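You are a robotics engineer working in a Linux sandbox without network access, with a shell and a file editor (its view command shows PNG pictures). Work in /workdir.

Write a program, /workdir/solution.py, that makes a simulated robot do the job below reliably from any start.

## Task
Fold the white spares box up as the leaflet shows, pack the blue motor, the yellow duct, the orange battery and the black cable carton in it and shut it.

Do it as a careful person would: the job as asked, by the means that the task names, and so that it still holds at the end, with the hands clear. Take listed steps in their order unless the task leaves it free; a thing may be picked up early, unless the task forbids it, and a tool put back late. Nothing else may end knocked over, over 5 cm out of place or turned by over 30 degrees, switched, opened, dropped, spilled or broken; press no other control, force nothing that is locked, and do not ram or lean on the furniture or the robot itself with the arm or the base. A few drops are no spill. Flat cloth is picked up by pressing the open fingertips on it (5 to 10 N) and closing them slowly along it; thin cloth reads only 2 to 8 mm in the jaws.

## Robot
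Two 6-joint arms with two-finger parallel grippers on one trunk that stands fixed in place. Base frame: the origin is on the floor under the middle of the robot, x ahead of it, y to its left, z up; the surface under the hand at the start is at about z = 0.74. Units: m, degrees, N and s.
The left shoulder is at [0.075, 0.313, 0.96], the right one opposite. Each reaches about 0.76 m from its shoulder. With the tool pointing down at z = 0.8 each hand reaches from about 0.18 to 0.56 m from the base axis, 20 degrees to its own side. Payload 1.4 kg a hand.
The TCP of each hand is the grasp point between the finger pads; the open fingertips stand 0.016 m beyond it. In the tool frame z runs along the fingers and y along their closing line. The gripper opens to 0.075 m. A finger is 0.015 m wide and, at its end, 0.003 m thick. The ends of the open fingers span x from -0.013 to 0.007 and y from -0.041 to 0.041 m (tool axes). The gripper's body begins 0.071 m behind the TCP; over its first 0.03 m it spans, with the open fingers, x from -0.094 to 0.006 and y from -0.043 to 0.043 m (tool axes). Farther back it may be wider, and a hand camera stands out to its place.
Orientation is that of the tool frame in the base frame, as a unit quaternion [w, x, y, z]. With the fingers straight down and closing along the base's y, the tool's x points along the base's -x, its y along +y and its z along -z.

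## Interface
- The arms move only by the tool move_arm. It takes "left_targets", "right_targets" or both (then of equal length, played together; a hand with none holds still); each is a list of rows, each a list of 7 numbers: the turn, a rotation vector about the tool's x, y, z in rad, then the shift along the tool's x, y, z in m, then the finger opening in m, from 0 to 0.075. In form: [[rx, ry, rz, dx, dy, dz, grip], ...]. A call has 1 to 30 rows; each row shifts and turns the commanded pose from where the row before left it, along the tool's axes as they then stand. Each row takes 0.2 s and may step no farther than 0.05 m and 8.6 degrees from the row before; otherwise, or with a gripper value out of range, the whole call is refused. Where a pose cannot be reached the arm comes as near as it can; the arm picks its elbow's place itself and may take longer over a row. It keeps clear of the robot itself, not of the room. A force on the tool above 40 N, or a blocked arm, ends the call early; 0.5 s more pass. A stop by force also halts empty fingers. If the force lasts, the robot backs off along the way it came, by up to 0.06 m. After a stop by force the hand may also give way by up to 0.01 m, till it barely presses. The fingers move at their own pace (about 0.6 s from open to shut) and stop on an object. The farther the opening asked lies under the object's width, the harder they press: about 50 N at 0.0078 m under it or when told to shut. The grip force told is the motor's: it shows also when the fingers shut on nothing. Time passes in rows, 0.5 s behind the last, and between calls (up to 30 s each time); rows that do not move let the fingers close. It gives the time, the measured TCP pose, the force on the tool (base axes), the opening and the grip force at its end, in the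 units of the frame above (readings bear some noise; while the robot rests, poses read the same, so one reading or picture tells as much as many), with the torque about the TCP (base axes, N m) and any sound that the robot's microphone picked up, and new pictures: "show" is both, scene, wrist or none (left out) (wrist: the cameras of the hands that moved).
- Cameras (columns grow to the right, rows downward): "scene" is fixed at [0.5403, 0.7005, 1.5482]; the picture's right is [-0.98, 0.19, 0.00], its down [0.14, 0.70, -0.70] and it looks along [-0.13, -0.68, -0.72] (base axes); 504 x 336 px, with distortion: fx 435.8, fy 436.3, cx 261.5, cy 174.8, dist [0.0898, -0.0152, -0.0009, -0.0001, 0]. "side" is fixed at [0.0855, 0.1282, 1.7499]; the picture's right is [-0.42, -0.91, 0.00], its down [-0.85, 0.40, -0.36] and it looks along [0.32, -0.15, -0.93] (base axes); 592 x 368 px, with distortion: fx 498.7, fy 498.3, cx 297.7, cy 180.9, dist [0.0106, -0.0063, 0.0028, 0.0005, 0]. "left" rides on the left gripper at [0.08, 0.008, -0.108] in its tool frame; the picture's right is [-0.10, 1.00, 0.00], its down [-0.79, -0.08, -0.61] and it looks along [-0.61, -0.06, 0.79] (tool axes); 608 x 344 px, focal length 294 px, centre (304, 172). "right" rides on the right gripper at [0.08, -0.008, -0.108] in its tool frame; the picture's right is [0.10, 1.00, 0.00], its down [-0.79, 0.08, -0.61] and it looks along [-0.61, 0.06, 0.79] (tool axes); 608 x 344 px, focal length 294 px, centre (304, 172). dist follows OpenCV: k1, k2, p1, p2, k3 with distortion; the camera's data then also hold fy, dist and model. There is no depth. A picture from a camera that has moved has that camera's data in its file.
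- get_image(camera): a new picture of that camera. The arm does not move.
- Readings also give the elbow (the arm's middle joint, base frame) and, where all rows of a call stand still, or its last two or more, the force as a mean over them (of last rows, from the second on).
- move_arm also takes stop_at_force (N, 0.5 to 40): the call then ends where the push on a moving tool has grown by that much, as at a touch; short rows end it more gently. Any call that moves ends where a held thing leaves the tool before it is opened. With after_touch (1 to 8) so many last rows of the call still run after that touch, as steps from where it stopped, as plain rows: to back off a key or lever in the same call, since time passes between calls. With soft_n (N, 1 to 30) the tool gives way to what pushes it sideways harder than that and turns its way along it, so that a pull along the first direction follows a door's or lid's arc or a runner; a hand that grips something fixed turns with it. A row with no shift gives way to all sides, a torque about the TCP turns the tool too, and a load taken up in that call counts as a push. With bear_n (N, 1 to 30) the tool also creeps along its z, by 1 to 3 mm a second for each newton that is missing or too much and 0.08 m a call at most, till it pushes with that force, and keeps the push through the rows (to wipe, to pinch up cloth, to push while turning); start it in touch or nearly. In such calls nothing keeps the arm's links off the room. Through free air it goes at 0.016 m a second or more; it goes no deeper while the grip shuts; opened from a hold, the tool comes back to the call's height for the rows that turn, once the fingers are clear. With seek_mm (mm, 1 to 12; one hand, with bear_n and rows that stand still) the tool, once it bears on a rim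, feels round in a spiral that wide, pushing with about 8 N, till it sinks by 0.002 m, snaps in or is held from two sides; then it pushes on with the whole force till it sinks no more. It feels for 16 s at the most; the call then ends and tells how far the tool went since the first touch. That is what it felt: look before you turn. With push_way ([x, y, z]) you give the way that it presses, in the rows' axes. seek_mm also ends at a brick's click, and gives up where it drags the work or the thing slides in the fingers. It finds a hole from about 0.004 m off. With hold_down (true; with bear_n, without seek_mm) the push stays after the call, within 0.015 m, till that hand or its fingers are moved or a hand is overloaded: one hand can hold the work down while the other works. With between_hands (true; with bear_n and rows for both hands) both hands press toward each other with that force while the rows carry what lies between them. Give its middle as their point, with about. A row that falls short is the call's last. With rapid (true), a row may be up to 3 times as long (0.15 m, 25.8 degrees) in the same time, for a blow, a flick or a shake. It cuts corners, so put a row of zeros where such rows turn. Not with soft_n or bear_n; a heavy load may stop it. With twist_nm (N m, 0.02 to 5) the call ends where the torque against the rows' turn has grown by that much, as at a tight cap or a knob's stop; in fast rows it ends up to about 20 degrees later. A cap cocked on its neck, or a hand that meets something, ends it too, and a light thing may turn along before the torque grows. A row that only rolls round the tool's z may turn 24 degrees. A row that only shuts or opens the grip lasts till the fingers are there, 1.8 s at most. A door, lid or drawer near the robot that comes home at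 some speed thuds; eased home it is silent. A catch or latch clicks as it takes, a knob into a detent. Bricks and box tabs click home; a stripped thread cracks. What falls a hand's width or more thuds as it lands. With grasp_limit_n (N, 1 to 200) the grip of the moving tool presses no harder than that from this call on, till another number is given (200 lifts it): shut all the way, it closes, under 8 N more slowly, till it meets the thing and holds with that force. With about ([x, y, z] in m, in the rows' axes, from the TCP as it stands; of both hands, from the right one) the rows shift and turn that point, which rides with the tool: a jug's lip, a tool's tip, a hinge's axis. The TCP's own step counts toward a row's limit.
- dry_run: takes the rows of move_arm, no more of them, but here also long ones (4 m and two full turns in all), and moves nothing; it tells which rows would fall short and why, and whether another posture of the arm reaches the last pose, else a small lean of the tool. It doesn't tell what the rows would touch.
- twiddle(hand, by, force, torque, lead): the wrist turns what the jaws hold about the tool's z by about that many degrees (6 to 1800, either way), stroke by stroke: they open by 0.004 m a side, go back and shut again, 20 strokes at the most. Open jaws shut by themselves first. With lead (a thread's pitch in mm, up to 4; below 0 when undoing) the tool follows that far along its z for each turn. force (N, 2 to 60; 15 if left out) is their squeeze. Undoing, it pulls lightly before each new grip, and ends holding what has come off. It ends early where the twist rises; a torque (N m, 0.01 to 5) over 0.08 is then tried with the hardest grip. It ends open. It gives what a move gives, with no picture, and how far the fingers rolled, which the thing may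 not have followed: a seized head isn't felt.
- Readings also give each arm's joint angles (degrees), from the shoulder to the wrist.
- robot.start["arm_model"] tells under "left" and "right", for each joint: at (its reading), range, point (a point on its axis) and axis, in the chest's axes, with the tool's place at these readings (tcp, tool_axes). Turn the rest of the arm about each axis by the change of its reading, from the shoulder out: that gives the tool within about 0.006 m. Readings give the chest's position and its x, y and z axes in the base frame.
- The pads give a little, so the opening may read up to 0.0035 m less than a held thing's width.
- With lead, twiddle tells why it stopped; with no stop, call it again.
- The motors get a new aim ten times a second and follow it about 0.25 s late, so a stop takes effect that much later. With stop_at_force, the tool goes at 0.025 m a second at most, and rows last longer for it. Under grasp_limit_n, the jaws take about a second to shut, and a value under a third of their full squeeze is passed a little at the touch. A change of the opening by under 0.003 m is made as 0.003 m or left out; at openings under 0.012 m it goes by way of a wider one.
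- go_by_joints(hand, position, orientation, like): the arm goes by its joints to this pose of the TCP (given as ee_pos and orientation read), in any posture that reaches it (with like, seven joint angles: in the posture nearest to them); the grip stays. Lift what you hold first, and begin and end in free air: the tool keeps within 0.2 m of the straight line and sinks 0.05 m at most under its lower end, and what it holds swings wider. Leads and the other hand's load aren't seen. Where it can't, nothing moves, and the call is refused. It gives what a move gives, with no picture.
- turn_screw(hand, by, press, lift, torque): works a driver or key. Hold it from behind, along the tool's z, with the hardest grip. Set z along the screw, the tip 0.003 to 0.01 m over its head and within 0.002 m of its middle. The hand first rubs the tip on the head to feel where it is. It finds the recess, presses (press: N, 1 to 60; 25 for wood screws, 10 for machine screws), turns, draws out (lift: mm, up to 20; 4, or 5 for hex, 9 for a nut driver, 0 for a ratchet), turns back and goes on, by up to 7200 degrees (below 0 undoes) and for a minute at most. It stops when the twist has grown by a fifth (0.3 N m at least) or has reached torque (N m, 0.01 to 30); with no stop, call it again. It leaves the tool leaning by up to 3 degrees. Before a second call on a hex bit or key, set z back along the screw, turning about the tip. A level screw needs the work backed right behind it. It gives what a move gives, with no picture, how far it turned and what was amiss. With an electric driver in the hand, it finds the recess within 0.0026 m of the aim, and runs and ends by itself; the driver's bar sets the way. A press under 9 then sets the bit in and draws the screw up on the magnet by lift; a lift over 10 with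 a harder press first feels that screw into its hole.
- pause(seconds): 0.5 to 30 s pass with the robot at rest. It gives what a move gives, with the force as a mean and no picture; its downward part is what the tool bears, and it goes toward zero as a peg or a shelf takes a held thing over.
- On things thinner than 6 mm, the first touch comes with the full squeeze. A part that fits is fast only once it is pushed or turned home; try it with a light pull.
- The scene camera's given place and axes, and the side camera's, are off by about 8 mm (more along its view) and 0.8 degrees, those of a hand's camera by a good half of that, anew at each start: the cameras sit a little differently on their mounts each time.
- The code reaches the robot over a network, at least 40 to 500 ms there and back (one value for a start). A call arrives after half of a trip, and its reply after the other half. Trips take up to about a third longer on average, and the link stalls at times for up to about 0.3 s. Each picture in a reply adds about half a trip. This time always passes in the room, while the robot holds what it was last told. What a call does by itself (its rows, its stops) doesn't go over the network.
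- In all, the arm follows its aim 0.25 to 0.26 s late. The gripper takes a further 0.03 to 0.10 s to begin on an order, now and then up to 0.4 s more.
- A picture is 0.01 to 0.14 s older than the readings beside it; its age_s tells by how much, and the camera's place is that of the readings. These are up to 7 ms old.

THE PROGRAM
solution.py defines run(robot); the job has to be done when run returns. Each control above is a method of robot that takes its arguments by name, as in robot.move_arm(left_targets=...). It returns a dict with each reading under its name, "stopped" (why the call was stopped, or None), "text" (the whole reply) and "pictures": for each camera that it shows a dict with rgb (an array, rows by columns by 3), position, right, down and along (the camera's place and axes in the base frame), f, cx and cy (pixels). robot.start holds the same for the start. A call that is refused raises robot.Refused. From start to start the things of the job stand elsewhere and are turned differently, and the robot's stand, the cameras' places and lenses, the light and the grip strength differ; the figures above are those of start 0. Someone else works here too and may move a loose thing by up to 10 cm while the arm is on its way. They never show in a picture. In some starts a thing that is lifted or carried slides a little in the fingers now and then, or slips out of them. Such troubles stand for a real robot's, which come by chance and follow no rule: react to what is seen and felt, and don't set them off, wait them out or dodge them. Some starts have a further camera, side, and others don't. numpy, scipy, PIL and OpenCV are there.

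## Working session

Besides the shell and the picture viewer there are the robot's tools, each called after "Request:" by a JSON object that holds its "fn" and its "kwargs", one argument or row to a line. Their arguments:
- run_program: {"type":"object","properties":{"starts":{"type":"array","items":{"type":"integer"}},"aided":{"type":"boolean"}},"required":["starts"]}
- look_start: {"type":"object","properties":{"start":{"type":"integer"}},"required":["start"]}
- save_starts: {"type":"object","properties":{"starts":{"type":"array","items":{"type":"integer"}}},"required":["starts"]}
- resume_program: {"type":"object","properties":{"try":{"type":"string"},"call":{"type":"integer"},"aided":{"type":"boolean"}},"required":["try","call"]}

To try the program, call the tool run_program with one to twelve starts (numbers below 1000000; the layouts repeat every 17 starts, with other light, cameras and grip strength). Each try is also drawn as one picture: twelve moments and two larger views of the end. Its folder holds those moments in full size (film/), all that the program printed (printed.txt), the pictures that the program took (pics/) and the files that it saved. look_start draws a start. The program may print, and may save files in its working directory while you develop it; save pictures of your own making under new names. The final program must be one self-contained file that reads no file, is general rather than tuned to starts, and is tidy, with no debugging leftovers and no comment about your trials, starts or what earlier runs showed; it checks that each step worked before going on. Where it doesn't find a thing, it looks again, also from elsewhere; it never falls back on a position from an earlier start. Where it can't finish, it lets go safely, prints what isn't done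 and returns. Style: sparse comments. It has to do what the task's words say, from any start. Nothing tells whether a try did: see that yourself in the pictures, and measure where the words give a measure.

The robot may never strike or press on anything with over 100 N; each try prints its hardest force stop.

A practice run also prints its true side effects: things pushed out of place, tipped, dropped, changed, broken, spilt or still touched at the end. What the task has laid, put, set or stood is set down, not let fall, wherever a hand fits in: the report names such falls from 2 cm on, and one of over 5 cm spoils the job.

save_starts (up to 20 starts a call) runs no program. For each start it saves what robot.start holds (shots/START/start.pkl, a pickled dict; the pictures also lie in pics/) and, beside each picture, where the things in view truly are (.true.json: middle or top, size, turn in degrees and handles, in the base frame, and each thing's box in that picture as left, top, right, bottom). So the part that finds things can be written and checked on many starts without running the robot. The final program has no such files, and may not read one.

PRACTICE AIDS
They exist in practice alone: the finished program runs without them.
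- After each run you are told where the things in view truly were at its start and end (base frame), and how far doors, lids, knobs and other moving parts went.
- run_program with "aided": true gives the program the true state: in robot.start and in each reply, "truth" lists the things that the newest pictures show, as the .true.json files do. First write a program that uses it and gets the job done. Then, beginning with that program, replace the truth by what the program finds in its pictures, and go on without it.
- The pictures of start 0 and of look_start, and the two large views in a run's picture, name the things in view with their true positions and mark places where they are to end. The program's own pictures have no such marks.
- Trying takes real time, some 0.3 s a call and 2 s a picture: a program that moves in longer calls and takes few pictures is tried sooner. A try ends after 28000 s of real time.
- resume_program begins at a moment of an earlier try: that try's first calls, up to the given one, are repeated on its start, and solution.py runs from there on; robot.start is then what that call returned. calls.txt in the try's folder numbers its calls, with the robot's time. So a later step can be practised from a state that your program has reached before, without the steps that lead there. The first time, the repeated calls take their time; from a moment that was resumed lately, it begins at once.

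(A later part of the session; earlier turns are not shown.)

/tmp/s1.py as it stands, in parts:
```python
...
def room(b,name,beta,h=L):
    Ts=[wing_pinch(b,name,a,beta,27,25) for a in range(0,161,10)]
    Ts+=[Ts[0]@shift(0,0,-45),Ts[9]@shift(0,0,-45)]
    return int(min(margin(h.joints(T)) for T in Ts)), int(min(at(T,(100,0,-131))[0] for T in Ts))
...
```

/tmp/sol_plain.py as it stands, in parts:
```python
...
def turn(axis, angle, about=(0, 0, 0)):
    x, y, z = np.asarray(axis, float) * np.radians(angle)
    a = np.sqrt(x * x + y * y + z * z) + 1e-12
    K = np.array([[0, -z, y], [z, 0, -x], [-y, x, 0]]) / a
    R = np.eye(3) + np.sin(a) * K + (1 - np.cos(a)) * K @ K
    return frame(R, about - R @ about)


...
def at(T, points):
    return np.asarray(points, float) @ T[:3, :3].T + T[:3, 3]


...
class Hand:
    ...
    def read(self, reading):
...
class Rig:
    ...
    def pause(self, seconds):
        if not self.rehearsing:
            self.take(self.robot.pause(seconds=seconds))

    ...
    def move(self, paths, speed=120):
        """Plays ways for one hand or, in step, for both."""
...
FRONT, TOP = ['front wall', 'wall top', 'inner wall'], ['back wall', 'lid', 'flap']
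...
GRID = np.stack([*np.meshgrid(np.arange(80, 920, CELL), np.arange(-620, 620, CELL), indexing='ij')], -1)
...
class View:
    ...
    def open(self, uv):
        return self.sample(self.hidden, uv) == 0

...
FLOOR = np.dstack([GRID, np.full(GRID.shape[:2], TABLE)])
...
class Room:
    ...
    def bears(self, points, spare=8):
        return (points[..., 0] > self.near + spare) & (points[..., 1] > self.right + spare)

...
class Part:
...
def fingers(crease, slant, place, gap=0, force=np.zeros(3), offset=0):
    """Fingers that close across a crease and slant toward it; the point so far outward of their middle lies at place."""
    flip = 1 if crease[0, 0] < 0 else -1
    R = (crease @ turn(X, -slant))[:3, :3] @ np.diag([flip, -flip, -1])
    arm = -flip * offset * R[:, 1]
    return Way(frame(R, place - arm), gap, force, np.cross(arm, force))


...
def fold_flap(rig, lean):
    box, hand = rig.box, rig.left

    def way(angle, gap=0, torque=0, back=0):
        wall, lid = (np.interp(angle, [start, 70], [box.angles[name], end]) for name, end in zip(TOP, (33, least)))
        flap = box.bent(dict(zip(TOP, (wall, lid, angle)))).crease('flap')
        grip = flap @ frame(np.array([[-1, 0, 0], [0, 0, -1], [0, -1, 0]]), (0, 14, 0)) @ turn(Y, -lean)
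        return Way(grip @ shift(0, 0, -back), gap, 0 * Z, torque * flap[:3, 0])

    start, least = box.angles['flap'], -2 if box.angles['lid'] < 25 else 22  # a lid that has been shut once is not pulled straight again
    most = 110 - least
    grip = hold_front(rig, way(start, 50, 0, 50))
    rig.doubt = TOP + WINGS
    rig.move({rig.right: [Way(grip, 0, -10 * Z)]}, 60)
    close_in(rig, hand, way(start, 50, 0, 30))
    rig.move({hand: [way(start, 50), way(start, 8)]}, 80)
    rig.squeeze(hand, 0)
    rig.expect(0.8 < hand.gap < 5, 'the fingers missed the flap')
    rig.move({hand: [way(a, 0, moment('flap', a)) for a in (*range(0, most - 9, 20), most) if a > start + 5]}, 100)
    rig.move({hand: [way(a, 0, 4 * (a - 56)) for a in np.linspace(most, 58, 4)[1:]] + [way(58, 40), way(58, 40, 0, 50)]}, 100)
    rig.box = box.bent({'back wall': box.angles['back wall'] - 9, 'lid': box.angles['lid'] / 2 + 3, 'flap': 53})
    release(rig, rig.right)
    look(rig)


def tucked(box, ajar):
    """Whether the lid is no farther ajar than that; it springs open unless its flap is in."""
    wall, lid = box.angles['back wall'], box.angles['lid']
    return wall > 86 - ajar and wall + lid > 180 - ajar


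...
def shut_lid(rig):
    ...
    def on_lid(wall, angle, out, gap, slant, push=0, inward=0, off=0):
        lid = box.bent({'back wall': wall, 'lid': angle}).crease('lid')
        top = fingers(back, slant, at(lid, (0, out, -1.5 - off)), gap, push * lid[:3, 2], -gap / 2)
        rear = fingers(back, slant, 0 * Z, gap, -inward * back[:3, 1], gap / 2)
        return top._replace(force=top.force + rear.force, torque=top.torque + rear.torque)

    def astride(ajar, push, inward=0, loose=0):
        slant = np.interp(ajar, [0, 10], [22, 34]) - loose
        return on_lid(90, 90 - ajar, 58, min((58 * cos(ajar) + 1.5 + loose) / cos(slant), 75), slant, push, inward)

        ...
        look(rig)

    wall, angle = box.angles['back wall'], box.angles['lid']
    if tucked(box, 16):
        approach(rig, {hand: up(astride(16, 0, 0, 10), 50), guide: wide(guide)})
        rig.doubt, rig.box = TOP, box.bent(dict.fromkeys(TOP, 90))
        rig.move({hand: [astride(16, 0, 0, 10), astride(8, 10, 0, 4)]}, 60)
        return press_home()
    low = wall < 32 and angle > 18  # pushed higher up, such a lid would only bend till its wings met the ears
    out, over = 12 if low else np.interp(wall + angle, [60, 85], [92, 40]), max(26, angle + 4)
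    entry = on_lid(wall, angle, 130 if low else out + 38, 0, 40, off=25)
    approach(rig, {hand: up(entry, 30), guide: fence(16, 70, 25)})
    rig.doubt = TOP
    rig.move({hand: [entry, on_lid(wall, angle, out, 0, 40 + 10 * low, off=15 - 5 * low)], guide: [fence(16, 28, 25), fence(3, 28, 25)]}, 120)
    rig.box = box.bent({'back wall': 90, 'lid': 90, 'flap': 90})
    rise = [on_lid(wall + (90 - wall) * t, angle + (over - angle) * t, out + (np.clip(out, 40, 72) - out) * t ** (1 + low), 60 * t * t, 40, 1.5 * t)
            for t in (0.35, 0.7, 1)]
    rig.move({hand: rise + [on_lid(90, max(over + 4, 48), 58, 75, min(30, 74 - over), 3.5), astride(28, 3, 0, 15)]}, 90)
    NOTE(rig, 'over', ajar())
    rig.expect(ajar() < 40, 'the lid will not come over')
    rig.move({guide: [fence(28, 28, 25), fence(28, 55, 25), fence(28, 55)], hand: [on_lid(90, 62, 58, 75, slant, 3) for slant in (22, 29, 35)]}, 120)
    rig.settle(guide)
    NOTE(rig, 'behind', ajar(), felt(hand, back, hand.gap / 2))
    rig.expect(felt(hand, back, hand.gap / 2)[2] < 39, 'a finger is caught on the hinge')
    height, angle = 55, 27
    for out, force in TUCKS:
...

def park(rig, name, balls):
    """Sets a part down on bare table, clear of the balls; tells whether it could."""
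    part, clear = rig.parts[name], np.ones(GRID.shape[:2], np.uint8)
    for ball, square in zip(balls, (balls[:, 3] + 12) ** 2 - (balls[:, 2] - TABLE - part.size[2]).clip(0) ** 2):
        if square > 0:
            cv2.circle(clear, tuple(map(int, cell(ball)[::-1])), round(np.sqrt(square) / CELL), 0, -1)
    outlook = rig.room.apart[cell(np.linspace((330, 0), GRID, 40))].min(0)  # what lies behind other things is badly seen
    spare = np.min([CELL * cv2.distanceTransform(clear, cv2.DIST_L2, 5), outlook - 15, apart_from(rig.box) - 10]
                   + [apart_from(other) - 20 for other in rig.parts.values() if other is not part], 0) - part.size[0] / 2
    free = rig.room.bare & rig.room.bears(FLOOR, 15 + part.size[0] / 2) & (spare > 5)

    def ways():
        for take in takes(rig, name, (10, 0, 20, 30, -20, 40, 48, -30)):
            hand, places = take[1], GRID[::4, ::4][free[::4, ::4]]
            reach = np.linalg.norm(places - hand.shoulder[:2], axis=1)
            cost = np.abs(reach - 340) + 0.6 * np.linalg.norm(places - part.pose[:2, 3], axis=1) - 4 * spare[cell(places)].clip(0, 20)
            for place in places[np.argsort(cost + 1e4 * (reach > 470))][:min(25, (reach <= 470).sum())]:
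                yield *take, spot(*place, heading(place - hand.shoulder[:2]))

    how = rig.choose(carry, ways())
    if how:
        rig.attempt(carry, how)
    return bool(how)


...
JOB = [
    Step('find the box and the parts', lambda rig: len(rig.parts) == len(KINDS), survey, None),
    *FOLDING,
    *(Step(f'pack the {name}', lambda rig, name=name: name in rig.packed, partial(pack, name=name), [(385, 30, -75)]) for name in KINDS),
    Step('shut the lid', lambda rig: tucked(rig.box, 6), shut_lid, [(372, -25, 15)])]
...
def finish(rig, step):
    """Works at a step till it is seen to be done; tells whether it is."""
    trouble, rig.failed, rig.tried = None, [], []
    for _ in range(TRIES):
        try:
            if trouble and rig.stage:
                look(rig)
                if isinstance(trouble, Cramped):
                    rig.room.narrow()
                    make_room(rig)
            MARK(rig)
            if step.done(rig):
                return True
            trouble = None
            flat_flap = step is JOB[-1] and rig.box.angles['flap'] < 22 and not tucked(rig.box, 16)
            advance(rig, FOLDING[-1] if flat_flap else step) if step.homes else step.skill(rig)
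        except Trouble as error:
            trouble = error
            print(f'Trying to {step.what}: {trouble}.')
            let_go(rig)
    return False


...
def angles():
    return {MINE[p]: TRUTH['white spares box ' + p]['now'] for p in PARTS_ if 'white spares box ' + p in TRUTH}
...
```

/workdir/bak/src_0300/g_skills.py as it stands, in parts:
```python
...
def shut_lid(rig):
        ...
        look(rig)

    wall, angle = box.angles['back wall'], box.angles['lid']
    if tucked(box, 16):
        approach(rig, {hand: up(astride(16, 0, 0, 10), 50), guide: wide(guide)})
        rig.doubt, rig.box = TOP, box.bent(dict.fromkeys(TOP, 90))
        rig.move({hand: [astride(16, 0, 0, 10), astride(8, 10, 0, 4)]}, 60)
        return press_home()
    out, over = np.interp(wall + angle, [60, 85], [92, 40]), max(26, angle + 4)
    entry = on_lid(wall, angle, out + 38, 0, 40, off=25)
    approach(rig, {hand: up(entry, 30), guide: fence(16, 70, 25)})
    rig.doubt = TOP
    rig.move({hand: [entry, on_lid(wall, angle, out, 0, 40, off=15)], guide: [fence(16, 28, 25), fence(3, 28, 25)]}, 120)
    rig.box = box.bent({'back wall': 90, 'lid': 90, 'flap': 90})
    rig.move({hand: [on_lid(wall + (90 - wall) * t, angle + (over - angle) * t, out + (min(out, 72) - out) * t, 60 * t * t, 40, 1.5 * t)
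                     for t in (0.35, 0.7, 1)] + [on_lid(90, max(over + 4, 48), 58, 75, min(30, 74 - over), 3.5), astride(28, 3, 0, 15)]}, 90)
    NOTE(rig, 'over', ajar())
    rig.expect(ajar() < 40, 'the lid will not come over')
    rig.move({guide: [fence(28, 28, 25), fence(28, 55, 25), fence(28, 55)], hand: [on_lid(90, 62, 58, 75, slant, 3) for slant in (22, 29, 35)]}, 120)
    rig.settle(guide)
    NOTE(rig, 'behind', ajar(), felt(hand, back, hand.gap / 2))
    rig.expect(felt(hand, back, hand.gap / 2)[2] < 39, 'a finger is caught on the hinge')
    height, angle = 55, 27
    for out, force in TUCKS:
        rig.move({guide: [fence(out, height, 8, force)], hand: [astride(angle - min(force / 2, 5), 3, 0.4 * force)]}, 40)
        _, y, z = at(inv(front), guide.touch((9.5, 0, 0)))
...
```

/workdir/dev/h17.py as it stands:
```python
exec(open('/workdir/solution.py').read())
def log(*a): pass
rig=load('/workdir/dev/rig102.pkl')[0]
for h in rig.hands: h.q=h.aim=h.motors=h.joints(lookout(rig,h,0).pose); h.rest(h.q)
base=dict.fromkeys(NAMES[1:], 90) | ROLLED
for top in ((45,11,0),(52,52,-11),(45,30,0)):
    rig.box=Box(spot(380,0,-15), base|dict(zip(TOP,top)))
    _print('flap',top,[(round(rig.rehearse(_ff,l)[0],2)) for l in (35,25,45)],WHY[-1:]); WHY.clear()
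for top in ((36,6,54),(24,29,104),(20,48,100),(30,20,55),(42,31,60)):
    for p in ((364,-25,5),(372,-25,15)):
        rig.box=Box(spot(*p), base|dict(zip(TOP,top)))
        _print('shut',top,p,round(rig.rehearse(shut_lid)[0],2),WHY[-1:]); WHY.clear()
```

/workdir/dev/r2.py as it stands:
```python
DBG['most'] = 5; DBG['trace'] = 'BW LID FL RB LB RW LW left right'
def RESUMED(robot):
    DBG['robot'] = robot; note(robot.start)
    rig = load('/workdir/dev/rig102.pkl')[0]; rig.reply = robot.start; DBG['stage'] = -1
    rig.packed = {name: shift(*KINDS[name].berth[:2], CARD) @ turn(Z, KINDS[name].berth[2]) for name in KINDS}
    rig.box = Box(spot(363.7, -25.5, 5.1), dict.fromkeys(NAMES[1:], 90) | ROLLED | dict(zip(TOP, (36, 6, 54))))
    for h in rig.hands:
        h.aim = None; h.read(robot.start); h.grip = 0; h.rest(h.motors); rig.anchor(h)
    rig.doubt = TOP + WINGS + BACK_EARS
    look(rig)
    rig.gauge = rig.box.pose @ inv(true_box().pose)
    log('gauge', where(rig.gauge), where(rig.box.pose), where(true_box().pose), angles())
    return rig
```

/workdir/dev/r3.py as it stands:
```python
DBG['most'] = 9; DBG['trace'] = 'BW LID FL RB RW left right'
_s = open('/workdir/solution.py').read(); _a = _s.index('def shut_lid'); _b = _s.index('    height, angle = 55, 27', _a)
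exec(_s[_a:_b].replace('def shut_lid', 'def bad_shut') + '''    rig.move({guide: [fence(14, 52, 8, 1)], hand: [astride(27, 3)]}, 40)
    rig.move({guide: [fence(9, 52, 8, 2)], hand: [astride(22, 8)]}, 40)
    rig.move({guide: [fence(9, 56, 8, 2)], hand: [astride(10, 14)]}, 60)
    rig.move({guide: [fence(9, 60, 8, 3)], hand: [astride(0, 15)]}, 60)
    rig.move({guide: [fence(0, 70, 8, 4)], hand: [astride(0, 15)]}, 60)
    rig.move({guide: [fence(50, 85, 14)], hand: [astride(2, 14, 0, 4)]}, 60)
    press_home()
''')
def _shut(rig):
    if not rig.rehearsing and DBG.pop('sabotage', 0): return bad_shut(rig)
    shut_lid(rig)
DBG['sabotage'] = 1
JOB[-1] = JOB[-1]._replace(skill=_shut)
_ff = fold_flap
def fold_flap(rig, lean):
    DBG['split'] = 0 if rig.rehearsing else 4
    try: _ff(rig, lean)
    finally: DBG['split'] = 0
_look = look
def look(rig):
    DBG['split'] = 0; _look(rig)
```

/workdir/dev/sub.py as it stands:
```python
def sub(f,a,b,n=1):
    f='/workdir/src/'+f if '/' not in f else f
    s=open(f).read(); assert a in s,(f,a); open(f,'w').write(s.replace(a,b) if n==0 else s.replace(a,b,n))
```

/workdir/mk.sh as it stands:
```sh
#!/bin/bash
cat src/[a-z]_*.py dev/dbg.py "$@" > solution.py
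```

```bash
cd /workdir; cat runs/086_start102/log.txt | cut -c1-150 | awk 'NR>10' | sed 's/ 741\]/]/' | head -150; grep -h "time\|parked\|>> Tr\|Not done" /tmp/fakeA.txt /tmp/fakeB.txt | cut -c1-150
```

```text
      1064.3 [371, -29,] 6.0 0 RB=90.1 BW=90.6 LID=63.1 RW=90.4 FL=54.8 [ 0.  -0.8 -4.4] [ 0.   2.  -1.3]
  1064.3 over 26.8
      1066.2 [371, -30,] 6.0 0 RB=90.0 BW=90.6 LID=62.6 RW=90.4 FL=54.8 [ 0.3  0.2 -1.7] [-0.3 -1.4  1.4]
  1066.2 behind 26.9 [-0.8  7.  26.6]
      1067.6 [371, -29,] 6.0 0 RB=90.0 BW=90.6 LID=64.4 RW=90.4 FL=54.8 [-0.2 -1.6 -3.9] [ 0.2  0.7 -2.2]
      1069.5 [371, -30,] 6.0 0 RB=89.9 BW=90.6 LID=68.8 RW=90.4 FL=49.4 [  0.3  -4.3 -10.6] [-0.7  2.6 -0.1]
      1070.9 [371, -29,] 5.0 0 RB=89.4 BW=86.9 LID=93.8 RW=89.8 FL=-40.7 [  0.1  -3.5 -16.9] [-1.4  1.8  5.2]
      1072.0 [371, -29,] 5.0 0 RB=89.4 BW=87.1 LID=95.6 RW=89.7 FL=-59.9 [ -0.2  -0.4 -19.6] [-1.1  0.9  5.2]
      1073.2 [371, -29,] 5.0 0 RB=89.4 BW=87.2 LID=97.1 RW=89.6 FL=-78.8 [ -0.2  -0.2 -19.1] [-1.7  0.9  6.7]
      1075.2 [371, -29,] 5.0 0 RB=89.4 BW=87.1 LID=97.2 RW=89.6 FL=-69.9 [ -0.1   0.2 -16.6] [-0.3 -1.1  2.9]
      1076.2 [371, -29,] 5.0 0 RB=89.4 BW=87.1 LID=97.2 RW=89.6 FL=-69.9 [ -0.2   0.9 -18. ] [-0.3 -1.3  3.1]
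  1076.2 home -5.2
      1078.5 [371, -31,] 5.0 0 RB=88.8 BW=73.2 LID=62.3 RW=89.6 FL=-24.4 [0.4 0.2 1.1] [-0.3 -1.3  3.1]
      1083.2 [371, -31,] 5.0 0 BW=52.2 LID=56.9 RW=89.6 FL=-24.4 [ 0.4 -0.6 -1.2] [-0.4  0.1  0.8]
      1084.5 [371, -31,] 5.0 0 BW=52.2 LID=56.9 RW=89.6 FL=-24.4 [ 0.4 -0.6 -1.1] [-0.3  0.1  0.7]
  1084.5 look [363.7 -29.5   4.7] share 0.63 off [ 0.6 -0.4 -0.6] LF 90/nan? RF 90/nan? RB 85/89? BW 52/52 LID 56/57 FL -24/-24
  1084.5 move to [402.   0. -15.] swing (left front wall 1 15)
      1095.9 [371, -31,] 5.0 0 BW=52.2 LID=56.9 FL=-24.4 [ 0.5 -0.3  0.6] [-0.6  0.7  3.9]
      1098.5 [371, -31,] 5.0 0 BW=52.2 LID=56.9 FL=-24.4 [ 0.4 -0.  -2.7] [-0.7  0.7  4. ]
      1099.5 [371, -31,] 5.0 0 BW=52.2 LID=56.9 FL=-24.4 [ 0.   0.1 -0.4] [-0.7  0.7  4. ]
      1100.4 [371, -31,] 5.0 0 RB=88.0 BW=52.2 LID=56.9 FL=-24.4 [0.2 0.3 2.4] [-0.6  0.7  3.9]
      1101.4 [371, -31,] 5.0 0 BW=52.2 LID=56.9 FL=-24.4 [0.  0.3 1.9] [-0.6  0.7  3.8]
      1102.3 [371, -31,] 5.0 0 BW=52.2 LID=56.9 FL=-24.4 [ 0.1 -0.   2.3] [-0.6  0.6  3.6]
      1103.5 [371, -31,] 5.0 0 RB=88.0 BW=52.2 LID=56.9 [ 0.6 -0.3 -3.3] [-0.6  0.6  3.5]
      1104.6 [371, -30, 742] 5.0 0 RB=88.0 BW=51.7 LID=56.5 [ 0.5 -0.  -2.4] [-0.6  0.6  3.4]
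      1107.0 [408, -2,] -14.0 0 RB=88.0 BW=51.5 LID=56.5 [0.3 0.  0.3] [-0.6  0.6  3.3]
      1107.9 [410, -1,] -15.0 0 RB=88.0 BW=51.3 LID=56.5 [0.7 0.3 0.1] [-0.5  0.5  3.2]
      1109.8 [410, -1,] -15.0 0 BW=51.3 LID=56.5 RW=89.6 FL=-24.4 [0.4 0.4 1.9] [-0.6  0.5  3.3]
      1113.6 [410, -1,] -15.0 0 BW=51.3 LID=56.5 RW=89.6 FL=-24.4 [ 0.9 -1.4 -4.6] [ 0.6  1.1 -2.7]
      1114.8 [410, -1,] -15.0 0 BW=51.3 LID=56.5 RW=89.6 FL=-24.4 [ 0.9 -1.3 -4.2] [ 0.4  1.  -2.2]
  1114.8 look [401.4  -0.1 -15. ] share 0.70 off [-0.3 -1.3 -0.3] LF 90/nan? RF 90/nan?
  1114.8 fold the flap 0.52
      1118.7 [410, -1,] -15.0 0 BW=51.3 LID=56.5 RW=89.6 FL=-24.4 [ 0.9 -0.2 -1.2] [-0.2 -0.4  0.2]
      1120.3 [410, -1,] -15.0 0 BW=51.3 LID=56.5 RW=89.6 FL=-24.4 [ 0.8  0.1 -0.1] [ 0.  -0.2 -0.7]
      1121.8 [410, -1,] -15.0 0 BW=51.3 LID=56.5 RW=89.6 FL=-24.4 [ 2.5 -1.1 -2.6] [ 0.2  0.4 -2.8]
      1122.8 [410, -1,] -15.0 0 BW=51.3 LID=56.5 FL=-24.4 [ 2.6 -0.9 -2.6] [ 0.2  0.3 -2.5]
      1125.7 [410, -1,] -15.0 0 BW=51.3 LID=56.5 FL=-24.4 [ 2.8 -1.1 -2.8] [ 0.2  0.3 -2.3]
      1126.7 [410, -1,] -15.0 0 BW=51.3 LID=56.5 FL=-24.4 [ 2.7 -1.1 -2.7] [ 0.3 -0.6  3.9]
      1127.6 [410, -1,] -15.0 0 BW=51.3 LID=56.5 FL=-24.4 [ 2.7 -1.1 -2.7] [ 0.1 -0.5  1. ]
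      1128.6 [410, -1,] -15.0 0 BW=51.3 LID=56.5 FL=-24.4 [ 2.6 -1.  -2.6] [-0.3 -0.1 -0.3]
      1129.5 [410, -1,] -15.0 0 BW=51.3 LID=56.5 FL=-24.4 [ 2.6 -1.  -2.6] [ 0.4 -0.9  3.7]
      1130.9 [410, -1,] -15.0 0 BW=51.3 LID=56.5 FL=-24.4 [ 2.5 -1.  -2.5] [ 0.   0.2 -2.1]
      1132.0 [409, -3,] -15.0 0 BW=51.0 LID=56.2 FL=-24.4 [ 2.4 -0.9 -2.5] [ 0.  -0.  -1.5]
      1133.4 [409, -3,] -15.0 0 BW=51.0 LID=56.2 FL=-24.4 [ 2.4 -0.9 -2.4] [  0.1  -0.  -11.2]
      1134.3 [409, -3, 742] -15.0 0 BW=51.0 LID=56.2 FL=-24.4 [ 1.6 -1.1 -1.4] [  0.1   0.  -11.5]
      1135.3 [409, -3, 742] -15.0 0 BW=51.0 LID=56.2 FL=-24.4 [0.3 0.1 0.4] [  0.1  -0.  -11.4]
      1137.6 [409, -3, 742] -15.0 0 BW=51.0 LID=56.2 RW=89.6 FL=-24.4 [ 1.4 -0.9 -1.4] [  0.1  -0.  -11.4]
      1138.8 [409, -3, 742] -15.0 0 BW=50.1 LID=55.8 RW=89.6 FL=-24.4 [ 1.6 -0.9 -1.6] [  0.1  -0.  -11.4]
      1139.7 [409, -3, 742] -15.0 0 BW=49.6 LID=55.7 RW=89.6 FL=-22.5 [ 1.4 -0.7 -1.4] [  0.1  -0.  -11.4]
      1141.3 [409, -3, 742] -15.0 0 BW=41.0 LID=42.7 RW=89.6 FL=18.5 [-0.9  1.7  1.5] [  0.1  -0.  -11.4]
      1142.8 [409, -3, 742] -15.0 0 LID=36.8 RW=89.6 FL=54.9 [-0.   2.1  1.7] [  0.1  -0.  -11.4]
      1144.4 [409, -3, 742] -15.0 0 BW=23.0 LID=36.3 RW=89.6 FL=82.4 [-1.5  0.7  3. ] [  0.1  -0.  -11.4]
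      1146.0 [409, -3, 742] -15.0 0 BW=24.5 LID=35.6 RW=89.6 FL=62.7 [ 1.   1.4 -0.9] [  0.1  -0.  -11.4]
      1147.9 [409, -3, 742] -15.0 0 BW=33.5 LID=40.9 FL=28.1 [-1.6  0.   1.7] [  0.1  -0.  -11.4]
      1149.1 [409, -3, 742] -15.0 0 BW=35.8 LID=42.4 FL=26.8 [-2.5  0.   2.6] [  0.1  -0.  -11.4]
      1150.8 [409, -3,] -15.0 0 BW=35.8 LID=42.5 FL=26.6 [-2.  -0.   2.3] [ 0.1 -0.9  3.5]
      1153.3 [409, -3,] -15.0 0 RB=87.7 BW=35.8 LID=42.5 RW=89.6 FL=26.4 [-2.  -0.   2.3] [ 0.4  0.5 -0.1]
      1156.8 [409, -2,] -15.0 0 BW=36.5 LID=43.2 RW=89.6 FL=23.6 [ 0.5 -0.9 -2.7] [ 0.5  0.6 -0.2]
      1158.0 [409, -2,] -15.0 0 BW=36.5 LID=43.2 RW=89.6 FL=23.6 [ 0.4 -0.8 -2.5] [ 0.5  0.6 -0.2]
  1158.0 look [400.4  -1.4 -14.9] share 0.74 off [-0.2 -1.6 -0.2] LF 90/nan? RF 90/nan? WT 89/86 IW 90/93 BW 37/36 LID 42/43 LW 91/90 RW 88/90 FL 23/2
  1158.0 move to [372. -25.   5.] swing (left front wall 1 15)
      1164.5 [409, -2,] -15.0 0 RB=87.6 BW=36.5 LID=43.2 [0.4 0.  1.3] [-0.6 -0.2 -0.6]
      1167.1 [409, -2,] -15.0 0 RB=87.6 BW=36.5 LID=43.2 [ 0.4  0.  -2.6] [-0.6 -0.2 -0.5]
      1168.1 [409, -2,] -15.0 0 RB=87.6 BW=36.5 LID=43.2 [-0.2  0.4  0.6] [-0.5 -0.3 -0.7]
      1169.3 [409, -2,] -15.0 0 RB=87.6 BW=36.5 LID=43.2 [0.  0.3 2.4] [-0.6 -0.3 -0.6]
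      1170.4 [409, -2,] -15.0 0 RB=87.6 BW=36.5 LID=43.2 [ 0.1 -0.2  0.8] [-0.6 -0.3 -0.6]
      1171.5 [409, -2,] -15.0 0 RB=87.6 BW=36.5 LID=43.2 [ 0.4 -0.4 -3.1] [-0.6 -0.2 -0.4]
      1172.7 [409, 0, 742] -14.0 0 RB=87.6 BW=37.0 LID=43.5 [ 0.3 -0.2 -2.3] [-0.6 -0.2 -0.3]
      1175.0 [381, -27, 742] 5.0 0 RB=87.6 BW=37.0 LID=43.5 [ 0.1  0.3 -0.4] [-0.6 -0.1  0.1]
      1176.0 [381, -27, 742] 5.0 0 RB=87.6 BW=37.0 LID=43.5 [0.2 0.7 0.6] [-0.6 -0.   0.1]
      1177.0 [381, -27, 742] 5.0 0 RB=87.6 BW=37.0 LID=43.5 [0.3 0.8 0.6] [-0.7  0.   0.3]
      1178.8 [381, -27,] 5.0 0 RB=87.6 BW=37.1 LID=43.6 [-0.   0.7  3.1] [-0.7  0.   0.4]
      1182.1 [381, -27,] 5.0 0 BW=37.1 LID=43.6 RW=89.5 FL=23.6 [ 0.5 -0.6 -1. ] [ 0.4  1.  -2.3]
      1183.3 [381, -27,] 5.0 0 BW=37.1 LID=43.6 RW=89.5 FL=23.6 [ 0.5 -0.6 -1. ] [ 0.4  0.9 -2.1]
  1183.3 look [372.7 -23.7   5.1] share 0.70 off [-0.3  1.4 -0.2] LF 90/nan? RF 90/nan? WT 89/85 IW 90/94
  1183.3 shut the lid 0.55
      1190.3 [381, -27,] 5.0 0 BW=37.1 LID=43.6 RW=89.5 FL=23.6 [0.3 0.2 1.2] [-0.   0.9 -0. ]
      1193.5 [381, -25,] 6.0 0 BW=37.4 LID=43.8 RW=89.5 FL=23.6 [ 0.4 -3.  -3.5] [ 0.3  1.6 -1.4]
      1197.0 [386, -39,] 5.0 0 RB=91.4 BW=65.5 LID=64.4 RW=88.7 FL=23.6 [  1.   -8.5 -15.9] [-0.6  4.5 -0.8]
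  1197.0 over 53.1
>> Trying to shut the lid: the lid will not come over.
      1197.9 [386, -44,] 4.0 0 RB=92.4 BW=66.2 LID=64.0 RW=88.7 FL=23.6 [  0.8  -7.1 -13.8] [-0.8  6.2 -0.5]
      1198.9 [386, -45,] 4.0 0 RB=92.9 BW=66.7 LID=63.5 RW=88.7 FL=23.6 [  1.   -8.  -15.6] [-0.2  2.1 -0.2]
      1199.9 [386, -45,] 4.0 0 RB=92.9 BW=66.8 LID=63.4 RW=88.7 FL=23.6 [ 0.  -0.9 -1.9] [ 0.2  1.9 -1.6]
      1201.0 [386, -45,] 4.0 0 RB=92.9 BW=66.8 LID=63.3 RW=88.7 FL=23.6 [ 0.1 -1.  -2.2] [ 0.2 -1.3  2.6]
      1202.2 [386, -45,] 4.0 0 RB=92.9 BW=66.9 LID=63.2 RW=88.7 FL=23.6 [ 0.1 -1.  -2.3] [-0.2 -1.3  2.6]
      1203.1 [386, -45,] 4.0 0 RB=92.9 BW=66.9 LID=63.2 RW=88.7 FL=23.6 [ 0.  -1.2 -2. ] [-0.2 -1.   2.2]
      1204.3 [386, -45,] 4.0 0 RB=87.9 BW=52.7 LID=59.1 RW=88.7 FL=23.6 [0.1 1.5 4.1] [-0.2 -1.1  2.3]
      1205.4 [386, -45,] 4.0 0 BW=49.5 LID=56.8 RW=88.7 FL=23.6 [0.1 1.1 3.6] [-0.2 -1.   2.2]
      1210.1 [386, -45,] 4.0 0 BW=49.5 LID=56.8 RW=88.7 FL=23.6 [ 0.4  0.1 -0.3] [-0.4 -0.7  0.6]
      1211.4 [386, -45,] 4.0 0 BW=49.5 LID=56.8 RW=88.7 FL=23.6 [ 0.4  0.1 -0.3] [-0.3 -0.6  0.5]
  1211.4 look [378.1 -44.2   3.6] share 0.63 off [-0.2 -1.2 -0.7] LF 90/nan? RF 90/nan? LB 86/91 WT 89/85 IW 90/94 BW 49/50 LID 58/57 FL 21/24
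>> Trying to shut the lid: there is no room to fold the flap.
      1222.4 [386, -45,] 4.0 0 BW=49.5 LID=56.8 RW=88.7 FL=23.6 [0.3 0.3 0.3] [-0.6 -0.8  1.5]
      1223.3 [386, -45,] 4.0 0 BW=49.5 LID=56.8 RW=88.7 FL=23.6 [-0.1  0.2  0.6] [-0.7 -0.9  1.8]
      1224.5 [386, -45,] 4.0 0 BW=49.5 LID=56.8 RW=88.7 FL=23.6 [0.1 0.2 1.2] [-0.6 -0.   2.6]
      1225.8 [386, -45,] 4.0 0 BW=49.5 LID=56.8 RW=88.7 FL=23.6 [0.3 0.1 0.7] [-0.6 -0.   2.6]
  1225.8 look [378.5 -45.2   4. ] share 0.60 off [ 0.1 -2.2 -0.3] LF 90/nan? RF 90/nan? LB 85/91 WT 89/85 IW 90/94
  1225.8 awkward ()
  1225.8 shut the lid 0.51
      1232.8 [386, -45,] 4.0 0 BW=49.5 LID=56.8 RW=88.7 FL=23.6 [ 0.2 -2.4 -1.1] [ 0.3  1.9 -1.6]
      1235.9 [386, -45,] 4.0 0 BW=49.5 LID=56.8 RW=88.7 FL=23.6 [ 0.1 -0.5  0.3] [ 0.6  1.9 -1.9]
      1239.8 [391, -66,] 3.0 0 BW=67.4 LID=63.1 RW=88.6 FL=23.6 [ 0.6 -6.7 -7.9] [-0.2  6.5 -1.7]
  1239.8 over 48.3
>> Trying to shut the lid: the lid will not come over.
      1240.8 [392, -68, 742] 3.0 0 BW=69.9 LID=62.5 RW=88.7 FL=23.6 [ 0.3 -5.6 -6.5] [-0.3  7.7 -1.5]
      1241.8 [392, -68,] 3.0 0 BW=70.3 LID=62.4 RW=88.7 FL=23.6 [ 0.2 -5.6 -6.8] [-0.2  1.5 -0.2]
      1242.8 [392, -68,] 3.0 0 BW=70.3 LID=62.4 RW=88.7 FL=23.6 [-0.2 -0.2 -0.6] [-0.1  0.8 -0.1]
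      1244.0 [392, -68,] 3.0 0 BW=70.3 LID=62.3 RW=88.7 FL=23.6 [-0.2 -0.2 -0.6] [-0.2 -1.8  3.4]
      1245.1 [392, -68,] 3.0 0 BW=70.3 LID=62.3 RW=88.7 FL=23.6 [-0.2 -0.2 -0.7] [-0.5 -1.2  2.5]
      1246.1 [392, -68,] 3.0 0 BW=70.3 LID=62.3 RW=88.7 FL=23.6 [-0.2 -0.2 -0.6] [-0.5 -1.4  2.8]
      1247.3 [392, -69,] 3.0 0 BW=52.0 LID=58.5 RW=88.7 FL=23.6 [0.2 1.5 4.2] [-0.5 -1.3  2.7]
      1248.5 [392, -69,] 3.0 0 BW=49.6 LID=56.8 RW=88.7 FL=23.6 [0.1 1.2 3.7] [-0.4 -1.3  2.7]
      1253.2 [392, -69,] 3.0 0 BW=49.6 LID=56.8 RW=88.7 FL=23.6 [ 0.2 -0.2  0. ] [-0.1 -0.4 -0.2]
      1254.4 [392, -69,] 3.0 0 BW=49.6 LID=56.8 RW=88.7 FL=23.6 [ 0.2 -0.2  0.1] [-0.2 -0.4 -0.1]
  1254.4 look [384.1 -68.2   2.7] share 0.59 off [-0.2 -1.2 -0.5] LF 90/nan? RF 90/nan? LB 85/91 RB 85/88? WT 89/85 IW 90/94 BW 49/50 LID 59/57 FL 20/
>> Trying to shut the lid: there is no room to fold the flap.
      1282.5 [392, -69,] 3.0 0 BW=49.6 LID=56.8 RW=88.7 FL=23.6 [ 0.2 -0.1  0.5] [-0.2 -0.4  0.1]
      1283.4 [392, -69,] 3.0 0 BW=49.6 LID=56.8 RW=88.7 FL=23.6 [0.  0.1 0.4] [-0.3 -0.5  0.5]
      1284.6 [392, -69,] 3.0 0 BW=49.6 LID=56.8 RW=88.7 FL=23.6 [-0.2  0.5  2.3] [0.1 0.  0.5]
      1285.8 [392, -69,] 3.0 0 BW=49.6 LID=56.8 RW=88.7 FL=23.6 [-0.3  0.6  2.5] [0.  0.1 0.7]
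  1285.8 look [384.2 -68.7   2.9] share 0.62 off [-0.3 -1.7 -0.4] LF 90/nan? RF 90/nan? LB 85/91 RB 85/88? WT 89/85 IW 90/94 FL 20/24
  1285.8 awkward ()
>> Trying to shut the lid: there is no room to fold the flap.
      1291.3 [392, -69,] 3.0 0 BW=49.6 LID=56.8 RW=88.7 FL=23.6 [-0.2  0.5  2.2] [0.  0.1 0.6]
      1292.3 [392, -69,] 3.0 0 BW=49.6 LID=56.8 RW=88.7 FL=23.6 [ 0.1 -0.  -0.1] [0.1 0.2 0.1]
      1293.5 [392, -69,] 3.0 0 BW=49.6 LID=56.8 RW=88.7 FL=23.6 [-0.3  0.5  2.6] [ 0.1  0.2 -0.2]
      1294.9 [392, -69,] 3.0 0 BW=49.6 LID=56.8 RW=88.7 FL=23.6 [-0.3  0.5  2.5] [ 0.1  0.2 -0.2]
  1294.9 look [384.4 -68.5   2.9] share 0.60 off [ 0.  -1.5 -0.4] LF 90/nan? RF 90/nan? LB 84/91 WT 89/85 IW 90/94 FL 20/24
  1294.9 awkward ()
>> debug stop
  15.5 parked blue motor [320.  308.    1.8]
  34.6 parked yellow duct [272.  564.   51.2]
  52.3 parked orange battery [ 512.  -252.     6.1]
7 time 734 calls 367 cpu 28 {'parks': 3, 'moves': 10}
  18.3 parked blue motor [320.  292.   -1.8]
  33.8 parked yellow duct [528.  340.    4.9]
10 time 697 calls 347 cpu 34 {'parks': 2, 'moves': 9}
  18.5 parked blue motor [400.  340.    6.7]
  35.6 parked yellow duct [368.  436.   23.8]
  52.5 parked black cable carton [ 400. -252.    8.]
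2 time 699 calls 351 cpu 23 {'parks': 3, 'moves': 8}
  17.5 parked blue motor [336. 324.   5.]
  34.4 parked yellow duct [320.  420.   24.8]
  52.7 parked black cable carton [ 400.  -364.   -10.7]
4 time 701 calls 350 cpu 24 {'parks': 3, 'moves': 8}
  17.7 parked blue motor [352.  356.   10.9]
  32.8 parked yellow duct [512. 308.   1.]
  50.1 parked black cable carton [ 352.  -316.    -3.1]
14 time 679 calls 342 cpu 23 {'parks': 3, 'moves': 7}
0 time 664 calls 326 cpu 22 {'moves': 9}
  16.5 parked yellow duct [384.  372.   12.5]
  33.6 parked orange battery [ 480.  -268.     4.4]
  49.9 parked black cable carton [ 368.  -236.    11.7]
1 time 714 calls 359 cpu 25 {'parks': 3, 'moves': 9}
  17.7 parked orange battery [ 352.  -220.    15.3]
  34.8 parked black cable carton [ 512. -220.   10.]
3 time 680 calls 339 cpu 20 {'parks': 2, 'moves': 8}
  16.5 parked blue motor [432. 372.  11.]
  31.4 parked yellow duct [352.  340.    7.8]
  48.3 parked orange battery [ 400. -252.    8.]
  65.0 parked black cable carton [ 480.  -188.    14.9]
5 time 722 calls 370 cpu 33 {'parks': 4, 'moves': 9}
  16.5 parked blue motor [320.  292.   -1.8]
  35.0 parked yellow duct [272.  564.   51.2]
6 time 690 calls 340 cpu 20 {'parks': 2, 'moves': 8}
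  17.1 parked blue motor [384.  372.   12.5]
8 time 665 calls 328 cpu 23 {'parks': 1, 'moves': 8}
  16.1 parked blue motor [336. 324.   5.]
  35.2 parked orange battery [ 384.  -316.    -2.8]
9 time 729 calls 363 cpu 34 {'parks': 2, 'moves': 11}
  19.1 parked blue motor [ 384.  -380.   -13.9]
  35.8 parked yellow duct [272.  180.  -29.5]
11 time 668 calls 331 cpu 25 {'parks': 2, 'moves': 7}
  17.1 parked blue motor [336. 324.   5.]
  33.6 parked yellow duct [512. 308.   1.]
  50.9 parked orange battery [ 432.  -316.    -2.5]
12 time 697 calls 350 cpu 27 {'parks': 3, 'moves': 8}
  16.7 parked yellow duct [352.  340.    7.8]
  35.6 parked orange battery [ 400. -252.    8.]
  51.7 parked black cable carton [ 512.  -236.     8.1]
13 time 682 calls 343 cpu 19 {'parks': 3, 'moves': 7}
  17.7 parked blue motor [384.  388.   15.2]
  35.0 parked yellow duct [320.  324.    5.3]
15 time 734 calls 364 cpu 28 {'parks': 2, 'moves': 11}
  18.5 parked black cable carton [ 384.  -220.    13.9]
16 time 679 calls 336 cpu 41 {'parks': 1, 'moves': 9}
```

```bash
cd /workdir; export OMP_NUM_THREADS=1 OPENBLAS_NUM_THREADS=1; python3 - <<'E'
exec(open('/workdir/dev/sub.py').read())
sub('g_skills.py', "for name, end in zip(TOP, (33, least)))", "for name, end in zip(TOP, pulled))")
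sub('g_skills.py', "    start, least = box.angles['flap'], -2 if box.angles['lid'] < 25 else 22  # a lid that has been shut once is not pulled straight again\n    most = 110 - least\n",
 "    again = box.angles['lid'] > 25  # a lid that has been shut once is not pulled straight\n    start, pulled = box.angles['flap'], (28, 12) if again else (33, -2)\n    most = 143 - sum(pulled)\n")
sub('g_skills.py', "for a in (*range(0, most - 9, 20), most) if a > start + 5]}, 100)\n", "for a in (*range(0, most - 9, 20), most) if a > start + 5]}, 100)\n    if again:\n        rig.pause(3)\n")
sub('g_skills.py', """    low = wall < 32 and angle > 18  # pushed higher up, such a lid would only bend till its wings met the ears
    out, over = 12 if low else np.interp(wall + angle, [60, 85], [92, 40]), max(26, angle + 4)
    entry = on_lid(wall, angle, 130 if low else out + 38, 0, 40, off=25)
""", """    out, over = np.interp(wall + angle, [60, 85], [92, 40]), max(26, angle + 4)
    entry = on_lid(wall, angle, out + 38, 0, 40, off=25)
    if angle > 25:  # pushed itself, a lid that is already bent would jam its wings on the ears
        rise = [on_wall(wall, 22), *(on_wall(a, 0, 2) for a in np.linspace(wall, 90, 4)[1:]),
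                *(on_lid(90, angle, *row) for row in ((0, 6, 50, 1, 0, 1), (12, 19, 50, 1.5, 2), (35, 42, 42, 2.5, 2)))]
    else:
        rise = [on_lid(wall, angle, out, 0, 40, off=15),
                *(on_lid(wall + (90 - wall) * t, angle + (over - angle) * t, out + (min(out, 72) - out) * t, 60 * t * t, 40, 1.5 * t)
                  for t in (0.35, 0.7, 1))]
""")
sub('g_skills.py', "on_lid(wall, angle, out, 0, 40 + 10 * low, off=15 - 5 * low)]", "rise[0]]")
sub('g_skills.py', """    rise = [on_lid(wall + (90 - wall) * t, angle + (over - angle) * t, out + (np.clip(out, 40, 72) - out) * t ** (1 + low), 60 * t * t, 40, 1.5 * t)
            for t in (0.35, 0.7, 1)]
    rig.move({hand: rise + [""", """    rig.move({hand: rise[1:] + [""")
sub('g_skills.py', """    def astride(ajar, push, inward=0, loose=0):
""", """    def on_wall(wall, off, push=0):
        panel = back @ turn(X, wall)
        return fingers(back, 50, at(panel, (0, 34, -1.5)) + off * back[:3, 1], 0, push * panel[:3, 2])

    def astride(ajar, push, inward=0, loose=0):
""")
sub('h_job.py', """            trouble = None
            flat_flap = step is JOB[-1] and rig.box.angles['flap'] < 22 and not tucked(rig.box, 16)
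""", """            flat_flap = step is JOB[-1] and rig.box.angles['flap'] < 24 and not (tucked(rig.box, 16) or isinstance(trouble, Cramped))
            trouble = None
""")
f='e_room.py' if 'def park' in open('/workdir/src/e_room.py').read() else 'h_job.py'
sub(f, "    free = rig.room.bare & rig.room.bears(FLOOR, 15 + part.size[0] / 2) & (spare > 5)", "    free = rig.room.bare & rig.room.bears(FLOOR, 15 + part.size[0] / 2) & (spare > 5) & (np.abs(GRID[..., 1]) < 450)")
E
./mk.sh dev/r2.py dev/r3.py; sed -i 's/(24,29,104),(20,48,100),(30,20,55),(42,31,60)/(28,38,43),(20,48,100),(50,57,41)/' dev/h17.py; python3 dev/h17.py > /tmp/h17.txt & cat src/[a-z]_*.py dev/dbg.py > /tmp/sol_plain.py; python3 /tmp/fake2.py -v 7 | cut -c1-140 | grep -v "move to"; wait; cat /tmp/h17.txt; rm -f log.txt
```

```text
  box [410.  22. 159.] off [0. 0. 0.] near/right 220 -420 {}
  0 awkward (blue motor yellow duct orange battery)
  15.5 parked blue motor [320.  308.    1.8]
  33.2 parked orange battery [ 512.  -252.     6.1]
  66.2 raise the sides 0.81
  191.6 fold in the ears of the left side 1
  240.2 fold in the ears of the right side 1
  307.6 roll in the front wall 0.56
  379.2 raise the lid 0.94
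  423.5 fold the left wing 1
  475.2 fold the right wing 1
  522.7 fold the flap 1
  566.3 pack the black cable carton 1
  586.3 pack the orange battery 1
  606.7 pack the yellow duct 0.85
  630.7 pack the blue motor 1
  671.1 shut the lid 0.78
>> The box is folded, packed and shut.
7 time 710 calls 356 cpu 39 {'parks': 2, 'moves': 10}
flap (45, 11, 0) [np.float64(0.29), 0, 1] ['an arm would come too near something']
flap (52, 52, -11) [np.float64(0.24), 0, 1] ['an arm would come too near something']
flap (45, 30, 0) [np.float64(0.24), 0, 1] ['an arm would come too near something']
shut (36, 6, 54) (364, -25, 5) 0.58 []
shut (36, 6, 54) (372, -25, 15) 0.31 []
shut (28, 38, 43) (364, -25, 5) 0.58 []
shut (28, 38, 43) (372, -25, 15) 0.31 []
shut (20, 48, 100) (364, -25, 5) 0.58 []
shut (20, 48, 100) (372, -25, 15) 0.31 []
shut (50, 57, 41) (364, -25, 5) 0.58 []
shut (50, 57, 41) (372, -25, 15) 0.31 []
```

```bash
cd /workdir; export OMP_NUM_THREADS=1 OPENBLAS_NUM_THREADS=1; (nohup python3 /tmp/fake2.py -v 6 10 2 4 14 0 1 3 > /tmp/fakeA.txt 2>&1 &) ; (nohup python3 /tmp/fake2.py -v 5 8 9 11 12 13 15 16 > /tmp/fakeB.txt 2>&1 &)
sed -i "s/DBG\['most'\] = 9/DBG['most'] = 6/; s/0 if rig.rehearsing else 4/0/" dev/r3.py; ./mk.sh dev/r2.py dev/r3.py
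```

```text
(no output)
```

Request:
{"fn": "resume_program", "kwargs": {
  "try": "083_start102",
  "call": 720,
  "aided": true
}}

```text
start 102: the program ran to its end; ended at 1181 s after 83 calls; force stops 0; side effects: none; picture: runs/087_start102/film.png
truly, at the start (base frame, m): white spares box middle [0.442, 0.069, 0.741], turned 101.0 degrees; blue motor middle [0.34, 0.307, 0.754], turned -18.0 degrees; white spares box inside top [0.44, 0.069, 0.743], turned 101.0 degrees; yellow duct middle [0.546, 0.265, 0.753], turned 122.0 degrees; orange battery middle [0.26, -0.199, 0.75], turned -120.0 degrees; black cable carton middle [0.348, -0.211, 0.749], turned -78.0 degrees; white spares box left lid wing middle [0.309, -0.071, 0.741], turned to 0.0 degrees (shut 90.0, open 0.0); white spares box left back ear middle [0.387, -0.065, 0.741], turned to 0.0 degrees (shut 90.0, open 0.0); white spares box lid middle [0.29, 0.04, 0.741], turned to -0.0 degrees (shut 90.0, open 0.0); white spares box left side middle [0.465, -0.051, 0.741], turned to 0.0 degrees (shut 90.0, open 0.0); white spares box back wall middle [0.363, 0.054, 0.741], turned to -0.0 degrees (shut 90.0, open 0.0); white spares box lid flap middle [0.221, 0.026, 0.741], turned to 0.0 degrees (shut 90.0, open 0.0); white spares box right lid wing middle [0.266, 0.149, 0.741], turned to 0.0 degrees (shut 90.0, open 0.0); white spares box right back ear middle [0.341, 0.174, 0.741], turned to 0.0 degrees (shut 90.0, open 0.0); white spares box right side middle [0.418, 0.189, 0.741], turned to 0.0 degrees (shut 90.0, open 0.0); white spares box left front ear middle [0.545, -0.035, 0.741], turned to -0.0 degrees (shut 90.0, open 0.0)
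truly, at the end (base frame, m): white spares box middle [0.368, -0.035, 0.741], turned 3.0 degrees; white spares box inside top [0.368, -0.033, 0.743], turned 3.0 degrees; spinner nut middle [0.315, 0.505, 0.749], turned -90.0 degrees; guard ring nut middle [0.31, 0.585, 0.746], turned -90.0 degrees; front guard middle [0.465, 0.545, 0.767], turned -90.0 degrees; white spares box wall top middle [0.372, -0.091, 0.783], turned to 86.2 degrees (shut 90.0, open 0.0)
truly, parts that move: white spares box left lid wing turns from 90 (shut) to 0 (open) degrees: 0 at the start, 0 to 90.8 on the way, 89.1 at the end; white spares box left back ear turns from 90 (shut) to 0 (open) degrees: 0 at the start, 0 to 90.2 on the way, 89.4 at the end; white spares box lid turns from 90 (shut) to 0 (open) degrees: -0 at the start, -0 to 97.2 on the way, 95.8 at the end; white spares box left side turns from 90 (shut) to 0 (open) degrees: 0 at the start, 0 to 91.6 on the way, 91.6 at the end; white spares box back wall turns from 90 (shut) to 0 (open) degrees: -0 at the start, -0 to 90.6 on the way, 87.1 at the end; white spares box lid flap turns from 90 (shut) to 0 (open) degrees: 0 at the start, -79.6 to 133.3 on the way, 83.7 at the end; white spares box right lid wing turns from 90 (shut) to 0 (open) degrees: 0 at the start, 0 to 90.4 on the way, 89.1 at the end; white spares box right back ear turns from 90 (shut) to 0 (open) degrees: 0 at the start, 0 to 90.1 on the way, 89.4 at the end
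The box is folded, packed and shut.
```

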